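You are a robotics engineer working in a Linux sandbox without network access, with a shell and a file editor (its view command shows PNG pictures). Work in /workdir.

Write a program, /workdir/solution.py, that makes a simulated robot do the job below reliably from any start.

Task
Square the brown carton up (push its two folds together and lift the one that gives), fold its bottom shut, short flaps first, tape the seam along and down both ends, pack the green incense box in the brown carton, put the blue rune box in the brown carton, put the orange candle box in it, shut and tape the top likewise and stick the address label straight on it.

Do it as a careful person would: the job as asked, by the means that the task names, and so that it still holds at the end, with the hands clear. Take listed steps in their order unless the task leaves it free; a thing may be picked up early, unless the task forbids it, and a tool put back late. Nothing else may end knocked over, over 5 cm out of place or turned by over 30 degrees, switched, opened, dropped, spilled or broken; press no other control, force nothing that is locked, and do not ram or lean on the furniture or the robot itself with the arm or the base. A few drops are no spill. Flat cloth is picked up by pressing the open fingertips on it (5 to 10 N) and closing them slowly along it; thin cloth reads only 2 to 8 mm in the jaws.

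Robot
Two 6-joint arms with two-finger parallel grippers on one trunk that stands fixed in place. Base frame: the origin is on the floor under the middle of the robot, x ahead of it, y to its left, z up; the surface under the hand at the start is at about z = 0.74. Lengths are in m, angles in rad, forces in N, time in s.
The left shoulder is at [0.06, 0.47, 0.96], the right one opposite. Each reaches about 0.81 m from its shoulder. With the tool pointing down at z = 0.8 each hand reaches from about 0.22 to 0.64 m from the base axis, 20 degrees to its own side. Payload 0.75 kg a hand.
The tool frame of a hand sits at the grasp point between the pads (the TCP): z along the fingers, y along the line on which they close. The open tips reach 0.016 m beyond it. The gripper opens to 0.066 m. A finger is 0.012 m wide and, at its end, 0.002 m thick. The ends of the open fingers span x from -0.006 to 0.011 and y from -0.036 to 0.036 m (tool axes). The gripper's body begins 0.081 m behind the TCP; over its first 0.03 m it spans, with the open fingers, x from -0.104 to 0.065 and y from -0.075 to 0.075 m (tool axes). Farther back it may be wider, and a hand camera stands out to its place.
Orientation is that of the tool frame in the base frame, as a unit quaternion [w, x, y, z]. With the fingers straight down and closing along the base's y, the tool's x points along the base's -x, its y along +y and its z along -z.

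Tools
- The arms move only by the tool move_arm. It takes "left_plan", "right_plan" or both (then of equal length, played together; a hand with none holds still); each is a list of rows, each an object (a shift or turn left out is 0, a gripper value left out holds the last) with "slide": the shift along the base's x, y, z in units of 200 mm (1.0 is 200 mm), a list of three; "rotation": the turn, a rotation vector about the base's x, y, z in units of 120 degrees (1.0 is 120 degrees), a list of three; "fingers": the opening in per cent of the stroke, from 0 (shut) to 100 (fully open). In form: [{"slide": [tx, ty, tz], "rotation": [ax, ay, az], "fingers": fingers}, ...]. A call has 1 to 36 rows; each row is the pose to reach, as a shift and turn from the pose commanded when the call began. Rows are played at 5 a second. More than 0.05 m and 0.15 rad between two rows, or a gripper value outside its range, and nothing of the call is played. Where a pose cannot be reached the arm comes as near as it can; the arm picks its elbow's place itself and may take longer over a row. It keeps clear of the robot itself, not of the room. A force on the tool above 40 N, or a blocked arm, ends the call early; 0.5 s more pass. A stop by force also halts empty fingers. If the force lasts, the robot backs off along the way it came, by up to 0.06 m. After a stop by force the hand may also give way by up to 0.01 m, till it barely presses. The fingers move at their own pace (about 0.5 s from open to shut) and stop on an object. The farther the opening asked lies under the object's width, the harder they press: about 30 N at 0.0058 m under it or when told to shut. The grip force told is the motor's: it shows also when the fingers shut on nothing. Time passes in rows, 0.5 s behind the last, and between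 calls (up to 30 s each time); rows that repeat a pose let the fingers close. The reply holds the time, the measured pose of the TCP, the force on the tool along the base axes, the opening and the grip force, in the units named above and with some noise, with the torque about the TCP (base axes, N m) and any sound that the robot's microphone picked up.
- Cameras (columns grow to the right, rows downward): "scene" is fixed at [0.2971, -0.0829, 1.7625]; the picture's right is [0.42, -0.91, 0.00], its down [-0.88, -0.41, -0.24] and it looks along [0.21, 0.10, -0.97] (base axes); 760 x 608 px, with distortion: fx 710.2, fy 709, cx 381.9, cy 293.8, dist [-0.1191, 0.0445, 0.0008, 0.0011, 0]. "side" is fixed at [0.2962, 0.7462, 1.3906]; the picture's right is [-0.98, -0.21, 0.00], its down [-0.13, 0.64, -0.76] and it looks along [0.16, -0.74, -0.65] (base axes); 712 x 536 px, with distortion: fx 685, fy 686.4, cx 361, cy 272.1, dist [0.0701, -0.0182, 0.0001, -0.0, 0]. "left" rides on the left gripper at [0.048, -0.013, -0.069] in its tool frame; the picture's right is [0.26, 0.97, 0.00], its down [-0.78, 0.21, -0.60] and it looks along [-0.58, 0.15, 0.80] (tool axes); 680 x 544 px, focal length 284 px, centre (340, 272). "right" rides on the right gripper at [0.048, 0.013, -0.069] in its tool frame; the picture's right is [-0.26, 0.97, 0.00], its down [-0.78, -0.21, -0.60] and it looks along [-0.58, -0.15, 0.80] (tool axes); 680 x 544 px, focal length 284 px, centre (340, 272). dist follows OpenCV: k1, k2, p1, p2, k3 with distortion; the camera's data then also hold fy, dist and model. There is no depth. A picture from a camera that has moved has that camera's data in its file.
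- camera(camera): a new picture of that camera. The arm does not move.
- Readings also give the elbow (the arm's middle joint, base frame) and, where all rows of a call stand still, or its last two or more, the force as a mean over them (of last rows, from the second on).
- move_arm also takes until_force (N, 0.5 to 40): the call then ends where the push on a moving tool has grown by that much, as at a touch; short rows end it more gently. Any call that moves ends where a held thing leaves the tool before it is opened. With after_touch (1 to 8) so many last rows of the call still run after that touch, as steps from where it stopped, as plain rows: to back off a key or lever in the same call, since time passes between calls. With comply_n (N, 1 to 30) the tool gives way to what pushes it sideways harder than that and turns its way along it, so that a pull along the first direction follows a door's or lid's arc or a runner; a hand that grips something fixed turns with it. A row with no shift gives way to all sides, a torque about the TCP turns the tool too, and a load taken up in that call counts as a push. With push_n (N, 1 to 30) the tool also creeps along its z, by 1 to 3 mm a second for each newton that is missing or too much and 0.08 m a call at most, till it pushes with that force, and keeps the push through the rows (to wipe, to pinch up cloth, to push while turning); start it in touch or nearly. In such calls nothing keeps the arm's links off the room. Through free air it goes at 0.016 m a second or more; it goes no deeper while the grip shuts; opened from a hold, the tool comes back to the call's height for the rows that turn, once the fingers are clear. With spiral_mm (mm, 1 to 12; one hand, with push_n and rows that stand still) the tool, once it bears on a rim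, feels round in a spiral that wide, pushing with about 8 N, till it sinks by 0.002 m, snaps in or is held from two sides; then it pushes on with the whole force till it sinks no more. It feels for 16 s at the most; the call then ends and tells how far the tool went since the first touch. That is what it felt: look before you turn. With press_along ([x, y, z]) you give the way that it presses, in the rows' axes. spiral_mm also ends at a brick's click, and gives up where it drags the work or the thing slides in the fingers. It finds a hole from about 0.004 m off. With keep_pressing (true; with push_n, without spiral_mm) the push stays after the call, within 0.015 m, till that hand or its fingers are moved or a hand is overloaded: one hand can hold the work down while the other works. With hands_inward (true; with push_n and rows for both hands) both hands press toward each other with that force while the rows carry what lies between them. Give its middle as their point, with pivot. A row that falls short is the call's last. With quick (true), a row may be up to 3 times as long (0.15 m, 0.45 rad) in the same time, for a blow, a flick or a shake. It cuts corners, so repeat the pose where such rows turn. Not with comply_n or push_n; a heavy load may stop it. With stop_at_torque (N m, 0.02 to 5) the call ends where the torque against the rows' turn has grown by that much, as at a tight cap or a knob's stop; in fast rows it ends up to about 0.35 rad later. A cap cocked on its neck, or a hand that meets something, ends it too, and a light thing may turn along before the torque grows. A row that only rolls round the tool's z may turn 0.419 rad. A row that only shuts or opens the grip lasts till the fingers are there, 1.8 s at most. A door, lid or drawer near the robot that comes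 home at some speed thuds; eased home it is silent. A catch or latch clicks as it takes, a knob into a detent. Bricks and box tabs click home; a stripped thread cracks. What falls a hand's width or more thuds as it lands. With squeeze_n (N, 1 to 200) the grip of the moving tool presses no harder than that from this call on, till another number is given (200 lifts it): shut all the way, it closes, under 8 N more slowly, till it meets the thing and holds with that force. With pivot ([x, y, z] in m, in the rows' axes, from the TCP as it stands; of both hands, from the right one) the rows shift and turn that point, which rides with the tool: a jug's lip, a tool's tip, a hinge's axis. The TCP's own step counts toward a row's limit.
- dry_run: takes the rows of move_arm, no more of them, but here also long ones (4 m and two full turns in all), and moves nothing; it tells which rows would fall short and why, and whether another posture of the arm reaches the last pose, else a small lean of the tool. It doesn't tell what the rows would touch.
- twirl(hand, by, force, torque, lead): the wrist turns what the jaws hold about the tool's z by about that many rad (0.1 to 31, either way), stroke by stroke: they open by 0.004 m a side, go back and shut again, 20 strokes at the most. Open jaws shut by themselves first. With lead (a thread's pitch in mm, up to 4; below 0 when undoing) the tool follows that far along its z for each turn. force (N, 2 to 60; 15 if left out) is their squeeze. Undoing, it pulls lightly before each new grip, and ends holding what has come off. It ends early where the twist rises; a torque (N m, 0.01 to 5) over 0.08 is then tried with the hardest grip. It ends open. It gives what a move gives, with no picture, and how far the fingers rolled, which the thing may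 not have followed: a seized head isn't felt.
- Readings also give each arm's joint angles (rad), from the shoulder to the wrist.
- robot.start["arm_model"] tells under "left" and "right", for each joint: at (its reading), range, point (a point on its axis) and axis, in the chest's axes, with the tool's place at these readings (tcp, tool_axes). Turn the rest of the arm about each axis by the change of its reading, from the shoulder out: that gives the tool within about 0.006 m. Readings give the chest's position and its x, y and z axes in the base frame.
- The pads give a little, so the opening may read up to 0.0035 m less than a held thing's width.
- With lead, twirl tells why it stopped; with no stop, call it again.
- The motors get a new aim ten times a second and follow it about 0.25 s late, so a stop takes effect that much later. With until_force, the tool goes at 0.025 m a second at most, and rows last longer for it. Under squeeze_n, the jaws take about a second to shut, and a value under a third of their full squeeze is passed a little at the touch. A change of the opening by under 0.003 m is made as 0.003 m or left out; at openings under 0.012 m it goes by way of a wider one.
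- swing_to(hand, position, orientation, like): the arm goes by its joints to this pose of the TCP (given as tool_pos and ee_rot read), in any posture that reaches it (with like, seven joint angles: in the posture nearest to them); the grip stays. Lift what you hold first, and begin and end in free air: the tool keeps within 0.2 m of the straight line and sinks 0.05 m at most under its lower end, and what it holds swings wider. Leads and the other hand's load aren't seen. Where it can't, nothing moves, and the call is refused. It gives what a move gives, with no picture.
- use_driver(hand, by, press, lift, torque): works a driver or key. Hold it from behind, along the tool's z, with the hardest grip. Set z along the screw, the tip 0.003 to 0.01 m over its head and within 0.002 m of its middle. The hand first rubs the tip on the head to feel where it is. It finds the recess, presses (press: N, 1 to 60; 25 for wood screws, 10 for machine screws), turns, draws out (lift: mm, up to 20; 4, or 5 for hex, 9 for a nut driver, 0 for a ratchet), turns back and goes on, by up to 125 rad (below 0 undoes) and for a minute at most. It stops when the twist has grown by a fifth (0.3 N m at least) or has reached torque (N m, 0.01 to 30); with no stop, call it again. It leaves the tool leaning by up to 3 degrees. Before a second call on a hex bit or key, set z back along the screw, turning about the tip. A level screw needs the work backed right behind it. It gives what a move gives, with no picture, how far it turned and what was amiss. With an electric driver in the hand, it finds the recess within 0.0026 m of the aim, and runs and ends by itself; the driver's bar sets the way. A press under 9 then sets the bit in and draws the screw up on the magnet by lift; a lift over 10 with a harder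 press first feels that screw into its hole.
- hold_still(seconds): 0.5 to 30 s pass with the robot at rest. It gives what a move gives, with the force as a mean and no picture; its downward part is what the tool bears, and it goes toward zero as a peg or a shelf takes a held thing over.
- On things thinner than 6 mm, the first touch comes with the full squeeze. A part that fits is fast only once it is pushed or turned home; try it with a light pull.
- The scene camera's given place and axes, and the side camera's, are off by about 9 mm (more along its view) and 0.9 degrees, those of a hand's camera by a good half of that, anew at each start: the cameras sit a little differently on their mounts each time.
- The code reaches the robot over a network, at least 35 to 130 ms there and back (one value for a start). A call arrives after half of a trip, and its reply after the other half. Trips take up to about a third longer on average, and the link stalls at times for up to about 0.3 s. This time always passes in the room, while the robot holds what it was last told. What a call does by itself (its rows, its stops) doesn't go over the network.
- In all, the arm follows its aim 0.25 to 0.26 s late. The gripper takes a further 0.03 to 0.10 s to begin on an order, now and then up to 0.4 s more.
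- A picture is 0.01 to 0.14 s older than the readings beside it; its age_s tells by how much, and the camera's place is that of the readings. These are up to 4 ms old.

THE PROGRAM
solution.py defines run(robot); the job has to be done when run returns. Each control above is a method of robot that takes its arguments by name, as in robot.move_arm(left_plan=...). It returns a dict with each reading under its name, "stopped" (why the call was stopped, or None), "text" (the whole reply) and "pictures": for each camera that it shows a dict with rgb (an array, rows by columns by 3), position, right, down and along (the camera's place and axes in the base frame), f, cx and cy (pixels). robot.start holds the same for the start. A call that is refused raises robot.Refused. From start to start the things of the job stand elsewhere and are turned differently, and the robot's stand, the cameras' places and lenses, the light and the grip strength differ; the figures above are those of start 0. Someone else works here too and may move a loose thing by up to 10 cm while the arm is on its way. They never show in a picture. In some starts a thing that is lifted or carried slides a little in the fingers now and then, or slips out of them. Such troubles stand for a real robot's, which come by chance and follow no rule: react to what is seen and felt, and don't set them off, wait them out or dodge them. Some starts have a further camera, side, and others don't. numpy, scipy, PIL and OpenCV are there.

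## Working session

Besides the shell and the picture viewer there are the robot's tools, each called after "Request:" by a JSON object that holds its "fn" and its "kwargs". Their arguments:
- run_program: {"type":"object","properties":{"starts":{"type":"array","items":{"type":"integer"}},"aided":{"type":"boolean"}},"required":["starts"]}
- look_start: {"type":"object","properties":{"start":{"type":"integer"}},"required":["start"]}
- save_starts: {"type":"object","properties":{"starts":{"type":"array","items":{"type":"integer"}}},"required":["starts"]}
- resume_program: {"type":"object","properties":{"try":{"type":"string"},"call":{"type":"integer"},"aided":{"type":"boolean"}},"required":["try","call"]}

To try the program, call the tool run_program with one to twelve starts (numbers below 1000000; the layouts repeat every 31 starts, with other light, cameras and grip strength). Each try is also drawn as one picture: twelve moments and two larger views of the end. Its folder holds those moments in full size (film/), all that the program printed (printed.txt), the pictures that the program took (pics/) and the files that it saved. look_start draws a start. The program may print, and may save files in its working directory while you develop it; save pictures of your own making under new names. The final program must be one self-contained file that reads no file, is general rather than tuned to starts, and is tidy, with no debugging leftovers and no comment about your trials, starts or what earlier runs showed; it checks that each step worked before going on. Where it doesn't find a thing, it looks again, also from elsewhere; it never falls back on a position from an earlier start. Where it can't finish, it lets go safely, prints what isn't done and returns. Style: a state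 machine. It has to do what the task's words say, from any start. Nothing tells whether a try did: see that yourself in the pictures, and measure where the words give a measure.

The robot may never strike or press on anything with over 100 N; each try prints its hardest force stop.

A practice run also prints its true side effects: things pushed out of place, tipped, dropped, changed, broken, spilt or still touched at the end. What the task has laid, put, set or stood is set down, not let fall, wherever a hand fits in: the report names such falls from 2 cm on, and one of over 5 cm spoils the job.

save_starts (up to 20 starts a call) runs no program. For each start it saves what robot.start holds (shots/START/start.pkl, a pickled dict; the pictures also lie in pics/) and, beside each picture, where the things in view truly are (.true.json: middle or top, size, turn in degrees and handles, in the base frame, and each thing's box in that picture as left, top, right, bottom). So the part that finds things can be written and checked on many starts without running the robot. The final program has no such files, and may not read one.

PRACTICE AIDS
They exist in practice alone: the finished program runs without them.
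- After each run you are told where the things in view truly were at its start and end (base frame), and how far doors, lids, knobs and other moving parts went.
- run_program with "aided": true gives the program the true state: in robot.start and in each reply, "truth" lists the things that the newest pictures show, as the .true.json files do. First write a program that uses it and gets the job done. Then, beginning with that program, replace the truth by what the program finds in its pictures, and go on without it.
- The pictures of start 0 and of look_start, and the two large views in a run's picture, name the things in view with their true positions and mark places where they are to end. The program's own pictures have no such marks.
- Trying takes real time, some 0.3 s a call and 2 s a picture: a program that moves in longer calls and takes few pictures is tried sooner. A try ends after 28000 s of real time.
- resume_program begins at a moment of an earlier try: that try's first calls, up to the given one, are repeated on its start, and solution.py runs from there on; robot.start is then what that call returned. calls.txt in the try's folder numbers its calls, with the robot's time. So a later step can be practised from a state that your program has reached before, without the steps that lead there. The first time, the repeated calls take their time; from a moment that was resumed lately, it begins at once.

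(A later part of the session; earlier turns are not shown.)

```bash
cd /workdir && cat p/d_motion.py p/e_plan.py
```

```text
# ------------------------------------------------------------------ motion

class Arm(Limb):
    """One soft arm: where it is, where it is meant to be, and the command that takes it there."""

    def __init__(self, hand, side):
        super().__init__(side)
        self.hand, self.told = hand, Limb(side)                                         # as the robot believes it to be
        self.offsets = Guess(np.zeros(6), np.radians([0.8, 0.5, 0.5, 2.5, 1.6, 2.2]))   # true angles less readings
        self.camera = Camera(hand, self)
        self.read = self.goal = self.asked = self.sent = None
        self.rub = np.zeros(6)          # the side on which each joint's friction bears
        self.trim = np.zeros(6)         # what feedback has added to the command
        self.force = np.zeros(3)        # with which it is pushing
        self.width = 0.0
        self.thing = self.grasp = self.held = self.load = None
        self.carry(None)

    def carry(self, thing, grasp=Pose()):
        """Note what the hand holds, if anything, and that thing's pose in the tool frame."""
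        self.thing, self.grasp = thing, grasp
        self.held = thing and thing.balls(grasp)
        self.load = (thing.weight * Z, grasp @ thing.balance) if thing else (np.zeros(3), TIP)

    def take(self, reply):
        q = np.delete(np.array(reply[self.hand + "_joint angles"], float), 2)
        tool, J = self.told.jacobian(q)
        self.read = q + np.linalg.pinv(J[:3], 0.05) @ (np.array(reply[self.hand + "_tool_pos"]) - tool.p)
        self.width = reply[self.hand + "_gripper_width"]

    def restart(self, reply):
        """The robot has put its command where the arm stands."""
        self.sent = Pose(reply[self.hand + "_tool_pos"], from_quat(reply[self.hand + "_ee_rot"]))
        self.goal, self.asked, self.rub, self.trim, self.force = self.q, self.read, np.zeros(6), np.zeros(6), np.zeros(3)

    @property
    def q(self):
        return self.read + self.offsets.value

    @property
    def pose(self):
        return self.fk(self.q)

    @property
    def aim(self):
        return self.fk(self.goal)

    def balls(self, postures=None, opening=None):
        postures = self.q[None] if postures is None else postures
        return self.cover(postures, self.width if opening is None else opening, self.held)

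    def command(self, q, step=None):
        """The posture to ask for so that the arm goes to posture q, bearing its load and pushing as the step says."""
        self.rub = np.clip(self.rub + (q - self.goal) / 0.002, -1, 1)
        self.goal, self.force = q, step.force if step else np.zeros(3)
        sag, friction = self.sag_and_friction(q)
        lead = sag + friction * self.rub + self.trim
        tool, J = self.jacobian(q)
        for force, point in (self.load, (self.force, step.at if step else TIP)):
            lead = lead + J.T @ np.r_[force, np.cross(tool.R @ point, force)] / STIFFNESS
        return np.clip(q - self.offsets.value + lead, LIMITS[:, 0] + 0.003, LIMITS[:, 1] - 0.003)


class Step:
    """A pose on a tool path, with the force to push with at a point of the tool."""

    def __init__(self, pose, force=(0, 0, 0), at=TIP):
        self.pose, self.force, self.at = pose, np.array(force, float), at

    def moved(self, shift):
        return Step(self.pose.moved(shift))

    def backed(self, distance):
        return Step(self.pose.backed(distance))

    def toward(self, other, t):
        return Step(self.pose.toward(other.pose, t), self.force + (other.force - self.force) * t, other.at)

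    def rows_to(self, other, pace):
        shift, turn = self.pose.gap(other.pose)
        return math.ceil(max(1, shift / pace, turn / min(0.14, pace * 12), norm(other.force - self.force) / 2.6) - 0.05)


def touch(frame, point, axes, at=TIP, force=(0, 0, 0)):
    """The step that puts a point of the tool on a point of a frame; axes and force are given in that frame too."""
    return Step(frame @ Pose(point - axes @ at, axes), frame.R @ force, at)


def filled(steps, parts):
    """The steps after the first, each reached in its number of parts."""
    return [start.toward(end, (i + 1) / n) if i + 1 < n else end
            for start, end, n in zip(steps, steps[1:], parts) for i in range(n)]


def rows_between(arm, start, end):
    """Into how many rows a move between two postures has to be cut."""
    n = max(1, math.ceil(np.abs(end - start).max() / 0.14))
    while True:
        tool = arm.fk(np.linspace(start, end, n + 1))
        shift = np.linalg.norm(np.diff(tool.p, axis=0), axis=1).max()
        turn = np.arccos(np.clip(((tool.R[1:] * tool.R[:-1]).sum(axis=(1, 2)) - 1) / 2, -1, 1)).max()
        worst = max(shift / 0.044, turn / 0.135)
        if worst <= 1:
            return n
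        n = max(n + 1, math.ceil(n * worst))


class Body:
    """Both arms and the cameras, in true (calibrated) coordinates."""

    def __init__(self, robot):
        self.robot = robot
        self.arms = self.left, self.right = Arm("left", 1), Arm("right", -1)
        self.scene = Camera("scene")
        self.heard = ""
        for arm in self.arms:
            arm.take(robot.start)
            arm.restart(robot.start)
            View(arm.camera, robot.start["pictures"][arm.hand], self.arms)

    def other(self, arm):
        return self.left if arm is self.right else self.right

    def call(self, name, **arguments):
        try:
            reply = getattr(self.robot, name)(**arguments)
        except self.robot.Refused as refusal:
            raise Trouble(f"{name} was refused: {refusal}") from None
        if "left_tool_pos" in reply:
            for arm in self.arms:
                arm.take(reply)
        self.heard += str(reply.get("heard") or "")
        return reply

    def listen(self):
        """What has been heard since this was last asked."""
        heard, self.heard = self.heard, ""
        return heard

    def picture(self, camera):
        return View(camera, self.call("camera", camera=camera.name)["pictures"][camera.name], self.arms)

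    def check(self, reply, arms):
        fault = reply["stopped"] or next((key for key in reply if "out of reach" in key), None)
        if fault:
            for arm in arms:
                arm.restart(reply)
            raise Trouble(fault)

    def swing(self, arm, q, halvings=2):
        """Go to a posture by the joints, in shorter swings if need be; this also fixes what the command is."""
        start, asked = arm.goal, arm.command(q)
        pose = arm.told.fk(asked)
        try:
            reply = self.call("swing_to", hand=arm.hand, position=pose.p.tolist(), orientation=to_quat(pose.R),
                              like=np.insert(asked, 2, 0).tolist())
        except Trouble:
            arm.goal = start
            if not halvings:
                raise
            for posture in ((start + q) / 2, q):
                self.swing(arm, posture, halvings - 1)
        else:
            arm.asked, arm.sent = asked, pose
            self.check(reply, [arm])

    def play(self, plans, opening=None, **options):
        """Play lists of (posture, step), one for each arm, together."""
        rows = {arm: [] for arm in plans}
        for i in range(max(len(plan) for plan in plans.values())):
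            asked = {arm: arm.command(*plan[min(i, len(plan) - 1)]) for arm, plan in plans.items()}
            parts = max(rows_between(arm, arm.asked, asked[arm]) for arm in plans)
            for arm in plans:
                rows[arm] += [arm.told.fk(q) for q in np.linspace(arm.asked, asked[arm], parts + 1)[1:]]
                arm.asked = asked[arm]
        fingers = {} if opening is None else {"fingers": float(np.clip(opening / STROKE * 100, 0, 100))}
        for first in range(0, len(rows[next(iter(plans))]), 36):
            arguments = dict(options)
            for arm in plans:
                base, part = arm.sent, rows[arm][first:first + 36]
                arguments[arm.hand + "_plan"] = [{"slide": ((pose.p - base.p) / 0.2).tolist(), **fingers,
                                                  "rotation": (lg(pose.R @ base.R.T) / rad(120)).tolist()} for pose in part]
                arm.sent = part[-1]
            self.check(self.call("move_arm", **arguments), plans)

    def follow(self, paths, pace=0.025, opening=None):
        """Go straight from step to step at so many metres a row; the arms' lists are equally long and run together."""
        paths = {arm: [Step(arm.aim, arm.force)] + steps for arm, steps in paths.items()}
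        parts = np.max([[a.rows_to(b, pace) for a, b in zip(steps, steps[1:])] for steps in paths.values()], axis=0)
        plans = {}
        for arm, steps in paths.items():
            steps = filled(steps, parts)
            postures = arm.ik([step.pose for step in steps], np.sign(arm.goal[4]))
            if ease(np.vstack([arm.goal, postures])) < -0.12:
                raise Trouble(f"the {arm.hand} arm cannot follow its path")
            plans[arm] = list(zip(postures, steps))
        self.play(plans, opening)

    def pass_through(self, arm, postures, opening=None):
        """Go through postures by the joints. A straight wrist is crossed by swings, as tool paths stick there."""
        fine = [q for a, b in zip([arm.goal] + postures, postures)
                for q in a + (b - a) * ramp(0, 1, 0.13 / max(np.abs(b - a).max(), 1e-6))[:, None]]
        run, crossing = [], abs(arm.goal[4]) < STRAIGHT_WRIST * 0.9
        for q in fine:
            bent = abs(q[4]) > STRAIGHT_WRIST * 0.9
            if bent and not crossing:
                run.append((q, None))
                continue
            if run:
                self.play({arm: run}, opening)
            run, crossing = [], not bent
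            if bent or (np.abs(q - arm.goal).max() > 0.45 and abs(q[4]) > 0.06):
                self.swing(arm, q)
        if run or opening is not None:
            self.play({arm: run or [(arm.goal, None)]}, opening)

    def settle(self, *arms, within=0.0012):
        """In free air, take out what is left between aim and reading."""
        for _ in range(3):
            off = [arm for arm in arms
                   if norm(arm.pose @ TIP - arm.aim @ TIP) > within or arm.pose.gap(arm.aim)[1] > 0.012]
            if not off:
                break
            for arm in off:
                error = arm.goal - arm.q
                matters = np.abs(error) > vec(1, 1, 1.5, 2.5, 2.5, 5) * 1e-3
                turning = matters & (np.sign(error) != np.sign(arm.rub))
                arm.rub = np.where(matters, np.sign(error), arm.rub)
                arm.trim = np.clip(arm.trim + np.where(turning, 0.3, 0.9) * error * matters, -0.06, 0.06)
            self.play({arm: [(arm.goal, None)] for arm in off})

    def feel(self, steps, height, point):
        """Lower hands under their steps till a point of each bears on a level top; tells how far off that reads."""
        for depth, pace in ((0.008, 0.012), (-0.007, 0.003)):
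            self.follow({arm: [step.moved(Z * (height + depth - (step.pose @ point)[2]))] for arm, step in steps.items()}, pace)
            if depth > 0:
                self.settle(*steps)
        return {arm: (arm.pose @ point)[2] - height for arm in steps}

    def grip(self, arms, opening):
        self.play({arm: [(arm.goal, None)] * 2 for arm in arms}, opening)


# ------------------------------------------------------------------ planning

ROOMY = 0.04            # clearances count up to this


def clearance(balls, solids, touchable=(), other=None):
    """For each posture, how far the balls stay from the solids and from other balls. Fingertips may meet the touchable."""
    middles, radii = balls
    room = np.full(middles.shape[:2], ROOMY)
    for solid, first in [(solid, 0) for solid in solids] + [(solid, FINGERTIPS) for solid in touchable]:
        extent = np.abs(solid.pose.R) @ solid.half + ROOMY
        near = (np.abs(middles - solid.pose.p) < extent + radii[:, None]).all(-1)
        near[:, :first] = False
        if near.any():
            room[near] = np.minimum(room[near], solid.distance(middles[near]) - radii[np.nonzero(near)[1]])
    room = room.min(1)
    if other is not None:
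        theirs = np.broadcast_to(other[0], (len(middles),) + other[0].shape[1:])
        squares = ((middles ** 2).sum(-1)[..., None] + (theirs ** 2).sum(-1)[:, None]
                   - 2 * middles @ np.swapaxes(theirs, 1, 2))
        room = np.minimum(room, (np.sqrt(np.maximum(squares, 0)) - radii[:, None] - other[1]).min(axis=(1, 2)))
    return room


def swept(balls):
    """The balls of many postures as those of one."""
    return balls[0].reshape(1, -1, 3), np.tile(balls[1], len(balls[0]))


class Way:
    """A way of doing a tool path: what made it and with which option, its steps and postures, and how well it goes."""

    def __init__(self, make, option, price, steps, postures):
        self.make, self.option, self.price, self.steps, self.postures = make, option, price, steps, postures
        self.ease, self.room, self.merit = ease(postures), ROOMY, 0.0

    def anew(self):
        """Its steps for where the things are now known to be."""
        return self.make(*self.option)


def best_way(arm, make, options, room, cost=None, least=0.002, enough=0.015, bends=(1, -1)):
    """Among the tool paths make(*option), the best that the arm can follow with room(postures) to spare; else None.

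    Of two that both go with ease, the one of less cost(*option) wins.
    """
    best = None
    for price, option in sorted(((cost(*option) if cost else 0, option) for option in options), key=lambda pair: pair[0]):
        if best and best.merit > 0.19 - price:
            break
        steps = make(*option)
        if any(norm(step.pose @ (-Z * HAND_LENGTH) - arm.shoulder) > UPPER_ARM + FOREARM for step in steps):
            continue
        poses = [step.pose for step in steps[:1] + filled(steps, [3] * len(steps))]
        for bend in bends:
            way = Way(make, option, price, steps, arm.ik(poses, bend))
            way.merit = min(way.ease, 0.2) - price - 0.004 * np.abs(way.postures[0] - arm.goal).sum()
            if way.ease > 0 and (best is None or way.merit > best.merit):
                way.room = room(way.postures).min()
                way.merit -= 25 * max(0, enough - way.room)
                if way.room > least and (best is None or way.merit > best.merit):
                    best = way
    return best


def merit(plan, *arguments):
    """How well the way or ways that this plan gives go, up to 1; -1 if there are none."""
    try:
        ways = plan(*arguments)
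    except Trouble:
        return -1.0
    ways = [ways] if isinstance(ways, Way) else ways.values()
    return min(min(way.ease / 0.15, way.room / 0.015, 1.0) for way in ways) * (1 - max(way.price for way in ways))


def best_of(options, value, cost):
    """The option whose value, which is 1 at most, less its cost is greatest; and that value."""
    best = (-np.inf, None, -1.0)
    for option in sorted(options, key=lambda option: cost(*option)):
        if best[0] > 1 - cost(*option):
            break
        worth = value(*option)
        best = max(best, (worth - cost(*option), option, worth), key=lambda entry: entry[0])
    return best[1:]


def route(arm, goal, solids, other, opening, detours):
    """Postures, ending at the goal, between which the joints can turn evenly without meeting anything.

    The detours, each a list of postures, are tried first.
    """
    start, random = arm.goal, np.random.default_rng(0)
    opening = max(arm.width, opening or 0)

    def room(postures):
        return clearance(arm.balls(postures, opening), solids, (), other)

    ends = np.array([start, goal])
    tight = room(ends)
    tight = np.minimum(tight * 0.7, tight - 0.002)

    def free(a, b):
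        postures = np.linspace(a, b, 2 + int((np.abs(b - a) * (14, 14, 11, 5, 6, 3)).sum() * 2))
        need = (tight + 0.03 * np.abs(postures[:, None] - ends).sum(-1)).min(1)
        return (room(postures) > np.minimum(need, 0.02)).all()

    for vias in detours:
        if all(free(a, b) for a, b in zip([start] + vias, vias + [goal])):
            return vias + [goal]
    reached = [[start], [goal]]
    for attempt in range(400):
        for end, near, far in ((0, *reached), (1, *reached[::-1])):
            wild = min(1.0, 0.15 + attempt / 120)
            via = (ends[end] + (ends[1 - end] - ends[end]) * random.uniform(0, 0.5) * random.integers(0, 2, 6)
                   - vec(0, 0.6, 0, 0, 0, 0) * random.uniform(0.1, 1) + random.normal(0, wild, 6) * (0.3, 0.2, 0.4, 1, 0.7, 1))
            via = np.clip(via, RANGE[:, 0], RANGE[:, 1])
            if not free(ends[end], via):
                continue
            near.append(via)
            for partner in [far[0]] + sorted(far[1:], key=lambda q: np.abs(q - via).sum())[:2]:
                if free(via, partner):
                    return ([via, partner] if end == 0 else [partner, via]) + [goal]
    raise NoWay(f"no free way for the {arm.hand} arm")
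```

```bash
cd /workdir && cat p/f_cell.py
```

```text
# ------------------------------------------------------------------ the workplace

REST = vec(1.1, -0.45, 2.2, 0, 1.1, 0)
STUDIES = ((-10, 30, 0), (-20, 0, 0), (-50, 0, 0), (-50, 10, 90), (-50, 30, 0), (-50, 10, -90), (-80, 35, 0), (-90, 0, 0))
SURE = 0.6              # from this agreement on a thing counts as seen


def around(*axes):
    """All combinations of these values; the first of each axis is the one liked best."""
    return list(itertools.product(*axes))


def strays(best, weights):
    """A cost for options that grows with their distance from the best one."""
    return lambda *option: float(np.abs(np.subtract(option, best)) @ weights)


class Cell(Body):
    """The robot among its things: it finds them, keeps track of them and moves between them."""

    def __init__(self, robot):
        super().__init__(robot)
        self.carton, self.gun, self.feeder, self.leaflet = Carton(), make_gun(), make_feeder(), make_leaflet()
        self.boxes = [make_box(name) for name in BOXES]
        self.trays = [make_tray("order board", 0.19, 0.26), make_tray("tape gun board", 0.27, 0.34)]
        self.things = []                # those that stand at a known place
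        self.edge = 0.2                 # of the table, towards the robot

    # -------------------------------------------------------------- getting about

    @property
    def table(self):
        return Solid((self.edge + 0.5, 0, TABLE - 0.05), (1, 3, 0.1))

    def surroundings(self, *but):
        """What must not be touched, but for the table."""
        room = [Solid((-0.12, 0, 0.73), (0.6, 1.6, 0.2)), Solid((self.edge + 0.7, 0, 1.2), (0.2, 3, 1))]
        return room + solids_of([thing for thing in self.things if thing not in but])

    def obstacles(self, *but):
        return [self.table] + self.surroundings(*but)

    def travel(self, arm, posture, opening=None, detours=([],)):
        postures = route(arm, posture, self.obstacles(), self.other(arm).balls(), opening, detours)
        self.pass_through(arm, postures, opening)

    def rest(self, *arms):
        for arm in arms or self.arms:
            if np.abs(arm.goal - REST).max() > 0.01:
                self.travel(arm, REST)

    def room(self, arm, opening=0.0, touching=(), moving=(), other=None):
        """The clearance of postures, where fingertips may meet the table and some things, and others move along."""
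        solids, touchable = self.surroundings(*touching, *moving), [self.table] + solids_of(touching)
        return lambda postures: clearance(arm.balls(postures, opening), solids, touchable, other)

    def plan(self, arm, make, options, cost=None, least=0.002, enough=0.015, bends=(1, -1), **around_it):
        way = best_way(arm, make, options, self.room(arm, **around_it), cost, least, enough, bends)
        if way is None:
            raise NoWay(f"the {arm.hand} arm has no way to do this")
        return way

    def plan_both(self, make, options, cost=None, **around_it):
        """Ways for the two arms that run together; make takes the arm first."""
        found, other = {}, None
        for arm in self.arms:
            found[arm] = self.plan(arm, partial(make, arm), options, cost, other=other, **around_it)
            other = arm.balls(found[arm].postures, around_it.get("opening", 0.0))
        return found

    def approach(self, ways, opening):
        """Take arms to the starts of their ways."""
        for arm, way in ways.items():
            self.travel(arm, way.postures[0], opening)
        self.settle(*ways)

    def come_to(self, thing, ways, opening):
        """Approach a thing, make sure that it is still there and give each arm's steps for where exactly it is."""
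        self.approach(ways, opening)
        self.confirm(thing, *(() if thing is self.carton else ways))
        return {arm: way.anew() for arm, way in ways.items()}

    def withdraw(self, arm):
        """Draw the fingers back from whatever they are at, as far as the arm can follow."""
        here, solids = Step(arm.aim), self.obstacles()
        for back, up in ((0.05, 0.04), (0.06, 0), (0.03, 0.02), (0, 0.05)):
            end = here.backed(back).moved(Z * up)
            postures = arm.ik([step.pose for step in filled([here, end], [6])], np.sign(arm.goal[4]))
            room = clearance(arm.balls(postures), solids, (), self.other(arm).balls())
            if ease(np.vstack([arm.goal, postures])) > -0.1 and room[-1] >= min(room[0], 0.01):
                return self.follow({arm: [end]}, 0.01)

    # -------------------------------------------------------------- looking

    def glance(self, arm, target, distance, heading, lean, roll=0):
        """A picture from a hand's camera with the target just over the fingers, taken from about these angles."""
        ahead = arm.camera.mount @ (Rx(rad(20)) @ Z * distance)

        def pose(turn, tilt, farther):
            axes = aim((heading + turn) * arm.side, lean + tilt, roll * arm.side)
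            return [Step(Pose(target - axes @ ahead, axes)).backed(farther)]

        solids, other = self.obstacles(), self.other(arm).balls()
        way = best_way(arm, pose, around((0, -15, 15, -30, 30), (0, 10, -10, 20, 35), (0, 0.05)),
                       lambda postures: clearance(arm.balls(postures, STROKE), solids, (), other),
                       strays((0, 0, 0), (0.004, 0.006, 2)), least=0.02, enough=0.03)
        if way is None or arm.thing:
            return []
        self.travel(arm, way.postures[0], STROKE)
        return [self.picture(arm.camera)]

    def visit(self, arm, point, distance=0.26):
        """A picture of a place from the side of the arm's shoulder."""
        towards = point - arm.shoulder
        return self.glance(arm, point, distance, deg(math.atan2(towards[1], towards[0])) * arm.side, 10)

    def arm_for(self, thing):
        return self.left if thing.centre[1] > 0 else self.right

    def track(self, thing, views, spread=ROUGHLY, reaches=(12, 6, 3, 2)):
        """Correct a thing's pose from where it is thought to be; tells how well the pictures then agree."""
        thing.put(thing.ground, spread)
        fit([thing], views, self.things, reaches)
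        return agreement(thing, views, self.things)

    def search(self, thing, views, near, reach, yaws=None, refine=None):
        """Look for a thing by its colours within reach of a point; tells how well the best find agrees."""
        yaws = ramp(0, thing.symmetry, rad(8)) if yaws is None else yaws
        finds = []
        for score, ground in candidates(thing, views[0], near, reach, yaws, solids_of(self.things, thing), self.edge):
            thing.put(ground)
            share = (refine or self.track)(thing, views)
            finds.append((share + score, share * (score > 0.1), thing.ground, [g.value.copy() for g in thing.guesses()[1:]]))
        _, share, ground, values = max(finds, key=lambda find: find[0])
        thing.put(ground)
        for guess, value in zip(thing.guesses()[1:], values):
            guess.value = value
        return share

    def find(self, thing, view, near=(0.5, 0), reach=0.7, yaws=None):
        """Find a thing in the scene camera's view, else from the hands, and count it among the known ones."""
        found = self.search(thing, [view], near, reach, yaws) > SURE
        for x, y in around((0.5, 0.35, 0.65), (0.4, -0.45, 0.05, -0.65)):
            if not found and max(abs(x - near[0]), abs(y - near[1])) < reach + 0.2:
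                views = self.visit(self.left if y > 0 else self.right, vec(x, y, TABLE), 0.36)
                found = bool(views) and self.search(thing, views, (x, y), 0.2, yaws) > SURE
        if not found:
            raise Trouble(f"the {thing.name} is not to be seen")
        if thing not in self.things:
            self.things.append(thing)

    def spot(self, thing):
        """Make sure where a thing on a tray is, from the scene camera and from a hand."""
        view = self.picture(self.scene)
        if self.track(thing, [view], CLOSELY, (4, 2)) < SURE:
            self.rest()
            self.find(thing, self.picture(self.scene))
        if self.track(thing, self.visit(self.arm_for(thing), thing.centre), CLOSELY, (8, 4, 2)) < SURE:
            raise Trouble(f"the {thing.name} is not where it was")

    def confirm(self, thing, *arms):
        """A last look before touching a thing: follow it by millimetres, but give up if it has been moved.

        It is taken from these arms' hands, else from the scene camera and both hands.
        """
        before, cameras = thing.ground, [arm.camera for arm in arms or self.arms] + ([] if arms else [self.scene])
        share = self.track(thing, [self.picture(camera) for camera in cameras], CLOSELY, (8, 4, 2))
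        if share < SURE * 0.7 or norm(thing.centre - before @ thing.ground.inv() @ thing.centre) > 0.012:
            thing.put(before)
            raise Trouble(f"the {thing.name} is not where it was")

    def orient_flat_carton(self, view):
        """Lying flat it has the same outline either way round; the slots between its flaps tell which it is."""
        carton, depths = self.carton, []
        grounds = [carton.ground, carton.ground @ flat_pose(-WIDTH, 0, math.pi)]
        across = np.array([[(LENGTH / 2 - WIDTH + x, y, TABLE + 0.011) for y in np.r_[-0.115:-0.06:8j, 0.06:0.115:8j]]
                           for x in np.r_[-0.012:0.012:25j]])
        for ground in grounds:
            light = View.sample(view.light, view.project(ground @ across)).mean(1)
            depths.append(light.min() / np.median(light))
        carton.put(grounds[int(np.argmin(depths))])

    def survey(self):
        """Find everything, and learn from many views of it how the arms and cameras are off."""
        self.things = []
        view = self.picture(self.scene)
        self.edge = table_edge(view)
        if self.search(self.leaflet, [view], (self.edge + 0.47, 0), 0.15, np.radians(np.r_[-36:37:6])) > SURE / 2:
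            self.things.append(self.leaflet)
        for thing in self.boxes + [self.feeder, self.gun]:
            self.find(thing, view)
        for tray, thing in zip(self.trays, (self.feeder, self.gun)):
            if self.search(tray, [view], thing.centre, 0.13) > SURE / 2:
                self.things.append(tray)
        self.find(self.carton, view, (0.45, 0), 0.25)
        self.orient_flat_carton(view)

        marks, tours = [self.carton, self.feeder] + self.boxes, []
        for arm in self.arms:
            tour = [v for angles in STUDIES for v in self.glance(arm, self.carton.centre + Y * arm.side * 0.05, 0.29, *angles)]
            tour += [v for thing in marks[1:] + [self.gun] if self.arm_for(thing) is arm for v in self.visit(arm, thing.centre)]
            tours.append(tour)
            self.rest(arm)
        later = self.picture(self.scene)
        for thing in marks + [self.gun]:
            if agreement(thing, [later], self.things) < agreement(thing, [view], self.things) - 0.25:
                raise Trouble(f"the {thing.name} has been moved")
        self.calibrate([view], tours, marks)

    def calibrate(self, views, tours, marks):
        for tour in tours:
            for count, reaches in ((1, (45, 30, 18, 10, 6)), (2, (15, 8)), (4, (15, 8, 5)), (len(tour), (12, 6))):
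                fit(marks, views + tour[:count], self.things, reaches, calibrate=True)
            views = views + tour
        fit([thing for thing in self.things if thing not in marks], views, self.things, (30, 15, 6))
        fit(self.things, views, self.things, (8, 4, 2.5, 2), calibrate=True)
        self.edge = table_edge(views[0])
        if min(np.median([agreement(self.carton, [view], self.things) for view in tour]) for tour in tours) < SURE:
            for guess in {guess for view in views for guess in view.guesses()}:
                guess.value[:] = 0
            raise Trouble("the hands' pictures do not fit together")

    # -------------------------------------------------------------- the carton

    def scan(self, views, index, values, parts):
        """Set one of the carton's angles to the value at which the edges of these parts show best."""
        form = self.carton.form

        def score(value):
            form.value[index] = value
            return showing(self.carton, views, self.things, parts) - 2 * abs(value - form.expected[index]) / form.spread[index]

        form.value[index] = max(values, key=score)

    def read_carton(self, carton, views):
        """Fit the carton's pose and those of its angles that are in doubt."""
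        form = carton.form
        form.value = form.expected.copy()
        self.track(carton, views, ROUGHLY, (24, 14, 8))
        for index in np.flatnonzero(form.spread > 5):
            values = np.arange(-96, 131, 4.0) if index else np.arange(2, 111, 4.0)
            values = values[np.abs(values - form.expected[index]) <= 3 * form.spread[index]]
            self.scan(views, index, values, [3 + index] if index else None)
        return self.track(carton, views, ROUGHLY, (8, 5, 3, 2))

    def look_round(self):
        """Pictures of the carton from above and from both sides."""
        views = [view for arm in self.arms for view in self.glance(arm, self.carton.middle.p + Z * 0.03, 0.38, -75, 38)]
        return [self.picture(self.scene)] + views

    def locate(self, views, **angles):
        """Find the carton in pictures, of its angles these being in doubt; tells how well the pictures then agree."""
        carton, before = self.carton, self.carton.ground
        carton.expect(**angles)
        share = self.read_carton(carton, views)
        if share < 0.72:
            kept = carton.ground, carton.form.value.copy()
            carton.form.value = carton.form.expected.copy()
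            carton.put(before)
            found = self.search(carton, views, carton.centre, 0.16, before.yaw + np.radians(np.r_[-80:81:8]), self.read_carton)
            if found < share:
                carton.put(kept[0])
                carton.form.value = kept[1]
            share = max(share, found)
        carton.expect()
        return share

    def watch(self, **angles):
        """Look at the carton after working on it."""
        views = self.look_round()
        if self.locate(views, **angles) < SURE:
            raise Trouble("the carton is not as expected")
        return views
```

```bash
cd /workdir && cat p/g_carton.py
```

```text
# ------------------------------------------------------------------ handling the carton

DRIFTS = (0.06, 0.1)            # the carton may be slid this far to the right while it is squared
FLAT_MIDDLE = Pose(-X * WIDTH / 2)


def squaring(arm, ground, slide, level=0.0):
    """One hand's steps to square the flat carton, in stages. The left holds its fold down, the right lifts the other.

    The walls are taken well past square, as they spring back. The level is that of the table for this hand.
    """
    table = ground.moved(Z * (TABLE + level))

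    def at(skew, force=0.0, ease_off=0.0):
        swing, rock = rad(min(skew, 88)), rad(max(skew - 88, 0))
        drift = -X * (slide * (1 - math.cos(swing)) + ease_off)
        right = vec(-LENGTH / 2 - WIDTH * math.cos(swing), 0, WIDTH * math.sin(swing))
        left = vec(LENGTH * (math.cos(rock) - 0.5), 0, LENGTH * math.sin(rock))
        push = unit(left - right) * force
        if arm.side < 0:
            lean = np.interp(skew, (100, 135), (18, 30))
            return touch(table, right + drift + Z * (0.0028 + ease_off * 0.3), aim(0, lean), FORE_CORNER, push)
        lean, down = np.interp(skew, (35, 88), (16, 46)), np.interp(skew, (10, 40, 80, 85), (3, 1.5, 1.5, 0))
        return touch(table, left + drift + Z * 0.0125 * math.sin(rad(lean)), aim(180, lean), FORE_CORNER,
                     -push * (1, 1, min(1, rock * 10)) - Z * down)

    def closing(*skews):
        return [at(skew, np.interp(skew, (2, 3, 6, 7.5, 24, 35, 50, 80, 130, 135), (8, 9, 13.5, 15, 15, 8, 4, 2, 2, 5)))
                for skew in np.r_[skews]]

    out, first, last = ground.R @ X * arm.side, at(2), at(88, 0, 0.012)
    easing = [at(skew, np.interp(skew, (88, 105, 133, 135), (0, 0.5, 0.5, 3)), np.interp(skew, (88, 105), (0.012, 0)))
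              for skew in np.r_[135:88:-2]]
    return {"beside": [first.moved(out * 0.01 + Z * 0.035), first.moved(out * 0.009)], "touch": [first],
            "press": closing(2, 3), "break": closing(slice(4, 7), slice(7.5, 25, 1.5), slice(26, 37, 2)),
            "swing": closing(slice(38, 135, 2), 135, 135) + easing,
            "leave": [last, last.moved(out * 0.02 + Z * 0.015), last.moved(out * 0.035 + Z * 0.07)]}


def hinge(name, angle):
    """A flap's frame on the carton's top: x along its crease, y out of its outer face, z to its free edge."""
    turn, half = {"near": (0, WIDTH), "left": (-90, LENGTH), "far": (180, WIDTH), "right": (90, LENGTH)}[name]
    return Pose(R=Rz(rad(turn))) @ Pose((0, (half + BOARD) / 2, HINGE[name] - HEIGHT / 2), Rx(rad(angle)))


def on_flap(top, name, angle, axes, force=0.0, along=0.0, up=0.058, face=1, at=TIP):
    """The step that presses a fingertip on the outer face (1) or the inner one (-1) of a flap at that angle."""
    flap = hinge(name, angle)
    return touch(top, flap @ vec(along, face * BOARD / 2, up), axes, at, -flap.R[:, 1] * face * force)


def inward(arm):
    """The heading, on the carton, from an arm's side to its middle."""
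    return 90 + 90 * arm.side


class CartonWork(Cell):
    """Squaring the carton, turning it about and folding its flaps."""

    def __init__(self, robot):
        super().__init__(robot)
        self.fold_bias = 0.0            # how much higher than usual the right hand takes its fold

    @property
    def footing(self):
        """The pose on the floor under the carton's middle."""
        return flat_pose(*self.carton.middle.p[:2], self.carton.ground.yaw)

    def merit_at(self, ground, plan, *arguments):
        """How well a plan would go with the carton at that place."""
        kept = self.carton.ground
        self.carton.put(ground)
        worth = merit(plan, *arguments)
        self.carton.put(kept)
        return worth

    def station(self, aside=0.0):
        """Where the carton stands for folding and packing."""
        return flat_pose(max(0.42, self.edge + 0.09), aside, rad(90))

    def depth(self):
        """How far ahead the middle of the lying carton should be."""
        return min(0.465, self.leaflet.ground.p[0] - 0.145) if self.leaflet in self.things else 0.465

    def tilted(self, footing, angle, lift=0.0):
        """The carton's middle when it is rolled about its length by an angle, its lowest edge so far over the table."""
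        height = HALF_WIDTH * abs(math.sin(angle)) + self.carton.foot * math.cos(angle)
        return footing @ Pose(Z * (TABLE + height + lift), Rx(angle))

    def rolling(self, start, end, angles, lift):
        """Frames of the carton's middle as it is lifted a little, taken to another footing and angle and set down."""
        middle = [self.tilted(start.toward(end, t), np.interp(t, (0, 1), angles), lift) for t in np.linspace(0, 1, 9)]
        return [self.tilted(start, angles[0])] + middle + [self.tilted(end, angles[1])]

    # -------------------------------------------------------------- flat

    def flat_room(self, grounds):
        """How far the flat carton's outline stays from everything else at these places."""
        rim = Solid(FLAT_MIDDLE.moved(Z * (TABLE + 0.005)), (LENGTH + WIDTH + BOARD, 2 * ON_FLAPS, 0))
        points = np.vstack([ground @ rim.pose @ rim.edges(0.02)[0] for ground in grounds])
        return min(solid.distance(points).min() for solid in self.surroundings(self.carton))

    def squaring_ways(self, drift):
        def make(arm):
            stages = squaring(arm, self.carton.ground, drift)
            return [step for steps in stages.values() for step in steps[:-1:8] + steps[-1:]]

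        return self.plan_both(make, [()], moving=[self.carton])

    def squaring_merit(self, ground, drift):
        """How well the carton can be squared from there, and then stood up."""
        return min(self.merit_at(ground, self.squaring_ways, drift), (self.flat_room([ground]) + 0.008) / 0.015,
                   self.merit_at(ground @ Pose(-X * drift), self.standing_ways), (ground.p[0] - self.edge) / 0.06)

    def berth(self):
        """A better place to square the carton than where it lies, if there is one and it is needed; else None."""
        def place(ahead, aside, turn):
            return flat_pose(self.depth() + ahead, aside, rad(90 + turn))

        ground = self.carton.ground
        here = max(self.squaring_merit(ground, drift) for drift in DRIFTS) if abs(wrap(ground.yaw - rad(90))) < rad(13) else -1
        if here > 0.6:
            return None
        options = around((0, -0.02, 0.02, -0.04), np.r_[-0.025:0.1:0.012], (0, 8, -8), DRIFTS)
        best, worth = best_of(options, lambda *option: self.squaring_merit(place(*option[:3]), option[3]),
                              strays((0, 0.05, 0, DRIFTS[0]), (4, 1.5, 0.015, 1)))
        return None if here > max(0, worth - 0.3) else place(*best[:3])

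    def line_up(self, end):
        """Slide the flat carton to another place under two fingertips."""
        carton = self.carton
        start, finish = carton.ground @ FLAT_MIDDLE, end @ FLAT_MIDDLE

        def slide(ahead, aside):
            return [start.toward(finish, t).moved(vec(ahead, aside, 0) * math.sin(math.pi * t)) for t in np.linspace(0, 1, 9)]

        middles = slide(*max(around((0, -0.025, 0.025, -0.05), (0, -0.025, 0.025)), key=lambda bulge: min(
            self.flat_room([middle @ FLAT_MIDDLE.inv() for middle in slide(*bulge)[2:]]), 0.008) - 0.05 * norm(bulge)))

        def make(arm, heading, lean):
            points = [middle @ vec(arm.side * 0.09, 0, TABLE + 0.012) for middle in middles]
            steps = [touch(Pose(), point, aim(heading * arm.side, lean), REAR_CORNER,
                           -Z * 7 + (point - before) / max(norm(point - before), 0.002) * 2.5)
                     for before, point in zip(points[:1] + points, points + points[-1:])]
            return [steps[0].moved(Z * 0.03), steps[0].moved(0)] + steps + [steps[-1].moved(0), steps[-1].moved(Z * 0.03)]

        ways = self.plan_both(make, around((-60, -80, -40), (20, 30, 10)), touching=[carton])
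        self.approach(ways, 0)
        self.confirm(carton)
        self.follow({arm: way.steps[1:] for arm, way in ways.items()}, 0.008)
        carton.put(end)
        self.watch()

    def square(self):
        """Push the folds together. Taken too low the right one does not give, taken too high the finger slips over it."""
        carton, left, right = self.carton, self.left, self.right
        drift = max(DRIFTS, key=partial(self.squaring_merit, carton.ground))
        self.approach(self.squaring_ways(drift), 0)
        self.confirm(carton)
        beside = {arm: squaring(arm, carton.ground, drift)["beside"][-1] for arm in self.arms}
        levels = self.feel(beside, TABLE, REAR_CORNER)
        levels[right] += self.fold_bias
        stages = {arm: squaring(arm, carton.ground, drift, levels[arm]) for arm in self.arms}

        def stage(name, pace):
            """Tells how much farther apart than meant the fingertips then are."""
            self.follow({arm: stages[arm][name] for arm in self.arms}, pace)
            return norm(left.pose @ FORE_CORNER - right.pose @ FORE_CORNER) - norm(left.aim @ FORE_CORNER - right.aim @ FORE_CORNER)

        self.follow({arm: stages[arm]["beside"][1:] for arm in self.arms})
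        self.settle(right, within=0.0006)
        stage("touch", 0.003)
        gap = stage("press", 0.01)
        if gap > -0.012:
            gap = stage("break", 0.01)
        if abs(gap) > 0.012:
            self.fold_bias += math.copysign(0.0013, gap)
            if gap > 0:
                self.follow({arm: [Step(step.pose, step.force * 0.6, step.at).moved(0) for step in stages[arm]["break"][::-4]]
                             for arm in self.arms}, 0.01)
            self.follow({arm: stages[arm]["beside"][:1] for arm in self.arms}, 0.01)
            raise Trouble("the carton has stayed flat")
        stage("swing", 0.01)
        stage("leave", 0.01)
        carton.put(carton.ground @ Pose(-X * (drift + 0.005)))
        self.watch(skew=(80, 30))

    # -------------------------------------------------------------- turning

    def standing_ways(self):
        def make(arm, lean, across):
            frames = self.rolling(self.footing, self.station(), (-math.pi / 2, 0), 0.01)
            name, splay = arm.hand, np.interp(range(len(frames)), (1, 5), (0, -22))
            steps = [Step(frame @ Pose(Z * HEIGHT / 2) @ hinge(name, angle) @ Pose(R=Rz(rad(90 * arm.side)))
                          @ Pose((0, across, 0.055), aim(90, lean, 180)), Z * 0.4) for frame, angle in zip(frames, splay)]
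            return [steps[0].backed(0.046)] + steps + [steps[-1].backed(0.045)]

        return self.plan_both(make, around((25, 15, 35, 45), (-0.015, 0, 0.015)), strays((25, -0.015), (0.004, 1)),
                              moving=[self.carton], opening=0.04)

    def stand(self):
        """Take the lying carton by the short flaps of its open end and stand it with that end up."""
        carton = self.carton
        paths = self.come_to(carton, self.standing_ways(), 0.04)
        self.follow({arm: steps[1:2] for arm, steps in paths.items()}, 0.015)
        self.grip(self.arms, 0)
        if min(arm.width for arm in self.arms) < 0.001:
            raise Trouble("a hand has missed its flap")
        self.follow({arm: steps[2:-2] for arm, steps in paths.items()}, 0.012)
        carton.stand()
        carton.put(self.station())
        carton.expect(skew=(90, 0))
        self.settle(*self.arms)
        self.follow({arm: steps[-2:-1] for arm, steps in paths.items()}, 0.003)
        self.grip(self.arms, STROKE)
        self.follow({arm: steps[-1:] for arm, steps in paths.items()})
        self.watch(skew=(89, 4), left=(-5, 12), right=(-5, 12), near=(0, 4), far=(0, 4))

    def swept_room(self, footings):
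        """How far the foot of the standing carton stays from everything else at these places."""
        rim = Solid(Z * (TABLE + 0.005), (2 * HALF_LENGTH, 2 * HALF_WIDTH, 0))
        points = np.vstack([footing @ rim.pose @ rim.edges(0.02)[0] for footing in footings])
        return min(solid.distance(points).min() for solid in self.surroundings(self.carton))

    def turning_ways(self, end):
        """Ways to slide the standing carton to a footing with two opposite corners caught between the open fingers."""
        def footings():
            return [self.footing.toward(end, t) for t in np.linspace(0, 1, 7)]

        def make(arm, swivel, lean):
            corner, heading = vec(HALF_LENGTH, -HALF_WIDTH, 0) * arm.side, inward(arm) - 45
            point = corner + Rz(rad(heading - swivel)) @ X * STROKE / 2 + Z * (TABLE + self.carton.foot + 0.02)
            steps = [touch(footing, point, aim(heading + swivel, lean), FORE_CORNER, -unit(corner) * 2.5)
                     for footing in footings()]
            return ([steps[0].backed(0.04), steps[0].backed(0.004)] + steps
                    + [steps[-1], steps[-1].backed(0.004), steps[-1].backed(0.04)])

        if self.swept_room(footings()[2:]) < min(0.004, self.swept_room([self.footing])):
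            raise Trouble("there is no room to turn the carton")
        return self.plan_both(make, around((0, 12, -12, 22, -22), (45, 35, 55, 27)), strays((0, 45), (0.003, 0.002)),
                              moving=[self.carton], opening=STROKE)

    def handle(self, ways):
        """Close in on the carton with both open hands and move it."""
        paths = self.come_to(self.carton, ways, STROKE)
        self.follow({arm: steps[1:3] for arm, steps in paths.items()}, 0.006)
        self.follow({arm: steps[3:] for arm, steps in paths.items()}, 0.008)

    def turn(self, end):
        self.handle(self.turning_ways(end))
        self.carton.put(end)
        return self.watch()

    def place_for(self, plan, options, place, cost):
        """None if the plan goes well where the carton stands, else the best place to turn it to first."""
        def value(*option):
            worth = self.merit_at(place(*option), plan)
            return min(worth, merit(self.turning_ways, place(*option)) + 0.3) if worth > 0 else worth

        here = merit(plan)
        if here > 0.6:
            return None
        best, worth = best_of(options, value, cost)
        return None if here > max(0, worth - 0.3) else place(*best)

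    def tipping_ways(self, end):
        """Ways to lay the carton down, clamped by its end walls between the open fingertips, which stand nearly square to them."""
        def make(arm, azimuth, slant):
            axes = Rx(-rad(azimuth)) @ aim(inward(arm), 90 - slant)
            point = vec(arm.side * HALF_LENGTH, 0.03, min(0.01, 0.038 - 0.0345 * math.sin(rad(azimuth))))
            frames = self.rolling(self.footing, end, (0, math.pi / 2), 0.012)
            steps = [touch(frame, point, axes, FORE_CORNER, -X * arm.side * 7) for frame in frames]
            first, last = frames[0].R @ X * arm.side, frames[-1].R @ X * arm.side
            return [steps[0].moved(first * 0.016), steps[0].moved(0)] + steps + [steps[-1].moved(0), steps[-1].moved(last * 0.016)]

        return self.plan_both(make, around((50, 65, 35, 80, 20), (12, 15, 8)), strays((50, 12), (0.002, 0.005)),
                              moving=[self.carton], opening=STROKE)

    def tipping_end(self):
        """The best place to lay the carton down from where it stands."""
        def place(ahead, aside):
            return flat_pose(self.depth() + ahead, aside, rad(90))

        best, _ = best_of(around((0, -0.02), (0, -0.025, 0.025, -0.05, 0.05, -0.075)),
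                              lambda *option: merit(self.tipping_ways, place(*option)), strays(0, (8, 2)))
        return place(*best)

    def tipping_place(self):
        def plan():
            if abs(wrap(self.carton.ground.yaw - rad(90))) > rad(15):
                raise Trouble("the carton is turned the wrong way for tipping")
            return self.tipping_ways(self.tipping_end())

        return self.place_for(plan, around((0, -0.03, 0.03, -0.06)), self.station, strays(0, [2]))

    def tip_over(self):
        """Lay the carton down with its taped end away from the robot."""
        carton, end = self.carton, self.tipping_end()
        self.handle(self.tipping_ways(end))
        carton.bottom_shut = True
        carton.lay()
        carton.put(end)
        self.watch(**{name: (0, 6) for name in carton.FLAPS})

    # -------------------------------------------------------------- flaps

    def sweep(self, make, options, cost=None):
        """Work on the flaps with the closed fingertips of both hands."""
        paths = self.come_to(self.carton, self.plan_both(make, options, cost, moving=[self.carton]), 0)
        self.follow({arm: steps[1:] for arm, steps in paths.items()}, 0.01)

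    def spread(self, names):
        """Bend two flaps, one for each hand, so far outwards that they stay out of the way."""
        carton = self.carton

        def make(arm, turn, lean):
            name = names[self.arms.index(arm)]
            start, axes = carton.flap(name), aim(inward(arm) + turn * arm.side, lean)
            steps = [on_flap(carton.top, name, angle, axes, np.interp(start - angle, (-4, 6, 62), (0, 1.5, 3.5)), face=-1)
                     for angle in np.linspace(start + 22, -90, 10)]
            steps += [on_flap(carton.top, name, angle, axes, face=-1) for angle in (-75, -55, -35)]
            return [steps[0].moved(Z * 0.04)] + steps + [steps[-1].moved(Z * 0.05)]

        leans = (40, 30, 50) if "near" in names else (5, 15, 0)
        self.sweep(make, around((0, 20, -20, 40), leans), strays((0, leans[0]), (0.002, 0.004)))
        self.watch(**{name: (-43, 15) for name in names})

    def fold_short_flaps(self):
        """Press both short flaps in, well past level, as they spring back.

        A carton without a bottom shears if the fingers slide on its flaps, so there they begin nearly level, pads first.
        """
        carton = self.carton

        def make(arm, turn, flattest):
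            def at(angle, force=0.0):
                lean = np.interp(angle, (5, 45, 80, 105, 130), (flattest, 45, 45, 38, 26))
                corner = FORE_CORNER + (REAR_CORNER - FORE_CORNER) * np.interp(angle, (30, 60), (0, 1))
                return on_flap(carton.top, arm.hand, angle, aim(inward(arm) + turn * arm.side, lean), force, up=0.055, at=corner)

            start = carton.flap(arm.hand)
            steps = [at(angle, np.interp(angle - start, (0, 10, 45), (0, 2.5, 7))) for angle in np.linspace(start - 18, 124, 14)]
            return steps + [at(angle) for angle in (120, 100, 80, 60)] + [at(60).moved(Z * 0.04)]

        self.sweep(make, around((0, 15, -15, 30), (45,) if carton.bottom_shut else (78,)), strays(0, (0.004, 0)))
        self.watch(left=(73, 25), right=(73, 25))

    def fold_long_flaps(self):
        """Bring the near flap over the short ones while the left hand holds these down, then press both well in."""
        carton, left, right = self.carton, self.left, self.right
        begun = carton.flap("near")

        def pinch(angle, lean, down=0.0):
            flap = carton.top @ hinge("near", angle)
            pose = flap @ Pose((-0.085, 0, 0.05), aim(0, lean))
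            return Step(pose, -Z * down, pose.inv() @ flap @ (-X * 0.06))

        def pinching(lean):
            return ([pinch(begun, lean).backed(0.055)] + [pinch(angle, lean) for angle in (begun, 0, 35, 65, 38)]
                    + [pinch(38, lean).backed(0.06)])

        def holding(turn, tilt):
            def at(x, y, z, lean, force=0.0):
                step = touch(carton.top, vec(x, y, z), Rx(-rad(tilt)) @ aim(180 + turn, lean, 90), TIP + Y * 0.0345)
                return Step(step.pose, -Z * force)

            return [at(-0.055, -0.008, 0.085, 28), at(-0.055, -0.008, 0.03, 25), at(-0.053, -0.008, -0.01, 22, 2),
                    at(-0.051, -0.016, 0.03, 22), at(-0.03, -0.022, 0.07, 24), at(0.02, -0.03, 0.13, 30)]

        def pressing(name, start, heading, lean):
            along = -0.025 if name == "near" else -0.02
            steps = [on_flap(carton.top, name, angle, aim(heading, lean), np.interp(angle - start, (-5, 5, 90), (0, 1, 4)), along)
                     for angle in np.linspace(start - 22, 106, 11)]
            return steps + [on_flap(carton.top, name, angle, aim(heading, lean), 0, along) for angle in (100, 75, 50, 28)]

        pin = self.plan(right, pinching, around((60, 50, 70, 40)), strays(60, [0.004]), moving=[carton], opening=0.04)
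        hold = self.plan(left, holding, around((0, 6, 12), (0, 4, 8)), strays(0, (0.005, 0.006)), moving=[carton], opening=STROKE)
        self.approach({right: pin}, 0.04)
        self.approach({left: hold}, STROKE)
        self.confirm(carton)
        lean, holds = pin.option[0], holding(*hold.option)
        self.follow({right: [pinch(begun, lean)]}, 0.015)
        self.grip([right], 0)
        if right.width < 0.001:
            raise Trouble("the right hand has missed the near flap")
        self.follow({right: [pinch(angle, lean, 4) for angle in ramp(begun, min(begun, 0) * 0.2, 12)]})
        self.follow({left: holds[1:2]})
        self.settle(left)
        self.follow({left: holds[2:3]}, 0.007)
        self.follow({right: [pinch(angle, lean, 5) for angle in ramp(0, 50, 6)]})
        self.follow({left: holds[3:]}, 0.012)
        self.follow({right: [pinch(angle, lean, 5) for angle in (55, 60, 65)]})
        carton.expect(near=(65, 0), left=(85, 0), right=(85, 0))

        far = self.plan(left, partial(pressing, "far", carton.flap("far")), around((175, 190, 160), (48, 38, 58)),
                        strays((175, 48), (0.003, 0.004)), moving=[carton], other=right.balls())
        self.approach({left: far}, 0)
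        self.follow({left: far.steps[1:11]}, 0.007)
        self.follow({right: [pinch(angle, lean, 2) for angle in (55, 45, 38)]})
        self.grip([right], 0.02)
        self.follow({right: [pinch(38, lean).backed(0.07)]})
        carton.expect(near=(38, 0), far=(100, 0))

        near = self.plan(right, partial(pressing, "near", 35), around((-25, -10, -40), (50, 40, 60)),
                         strays((-25, 50), (0.003, 0.004)), moving=[carton], other=left.balls())
        self.travel(right, near.postures[0], 0)
        self.follow({right: near.steps[1:11]}, 0.007)
        self.follow({left: far.steps[11:], right: near.steps[11:]}, 0.008)
        self.watch(near=(50, 20), far=(50, 20), left=(78, 0), right=(78, 0))
```

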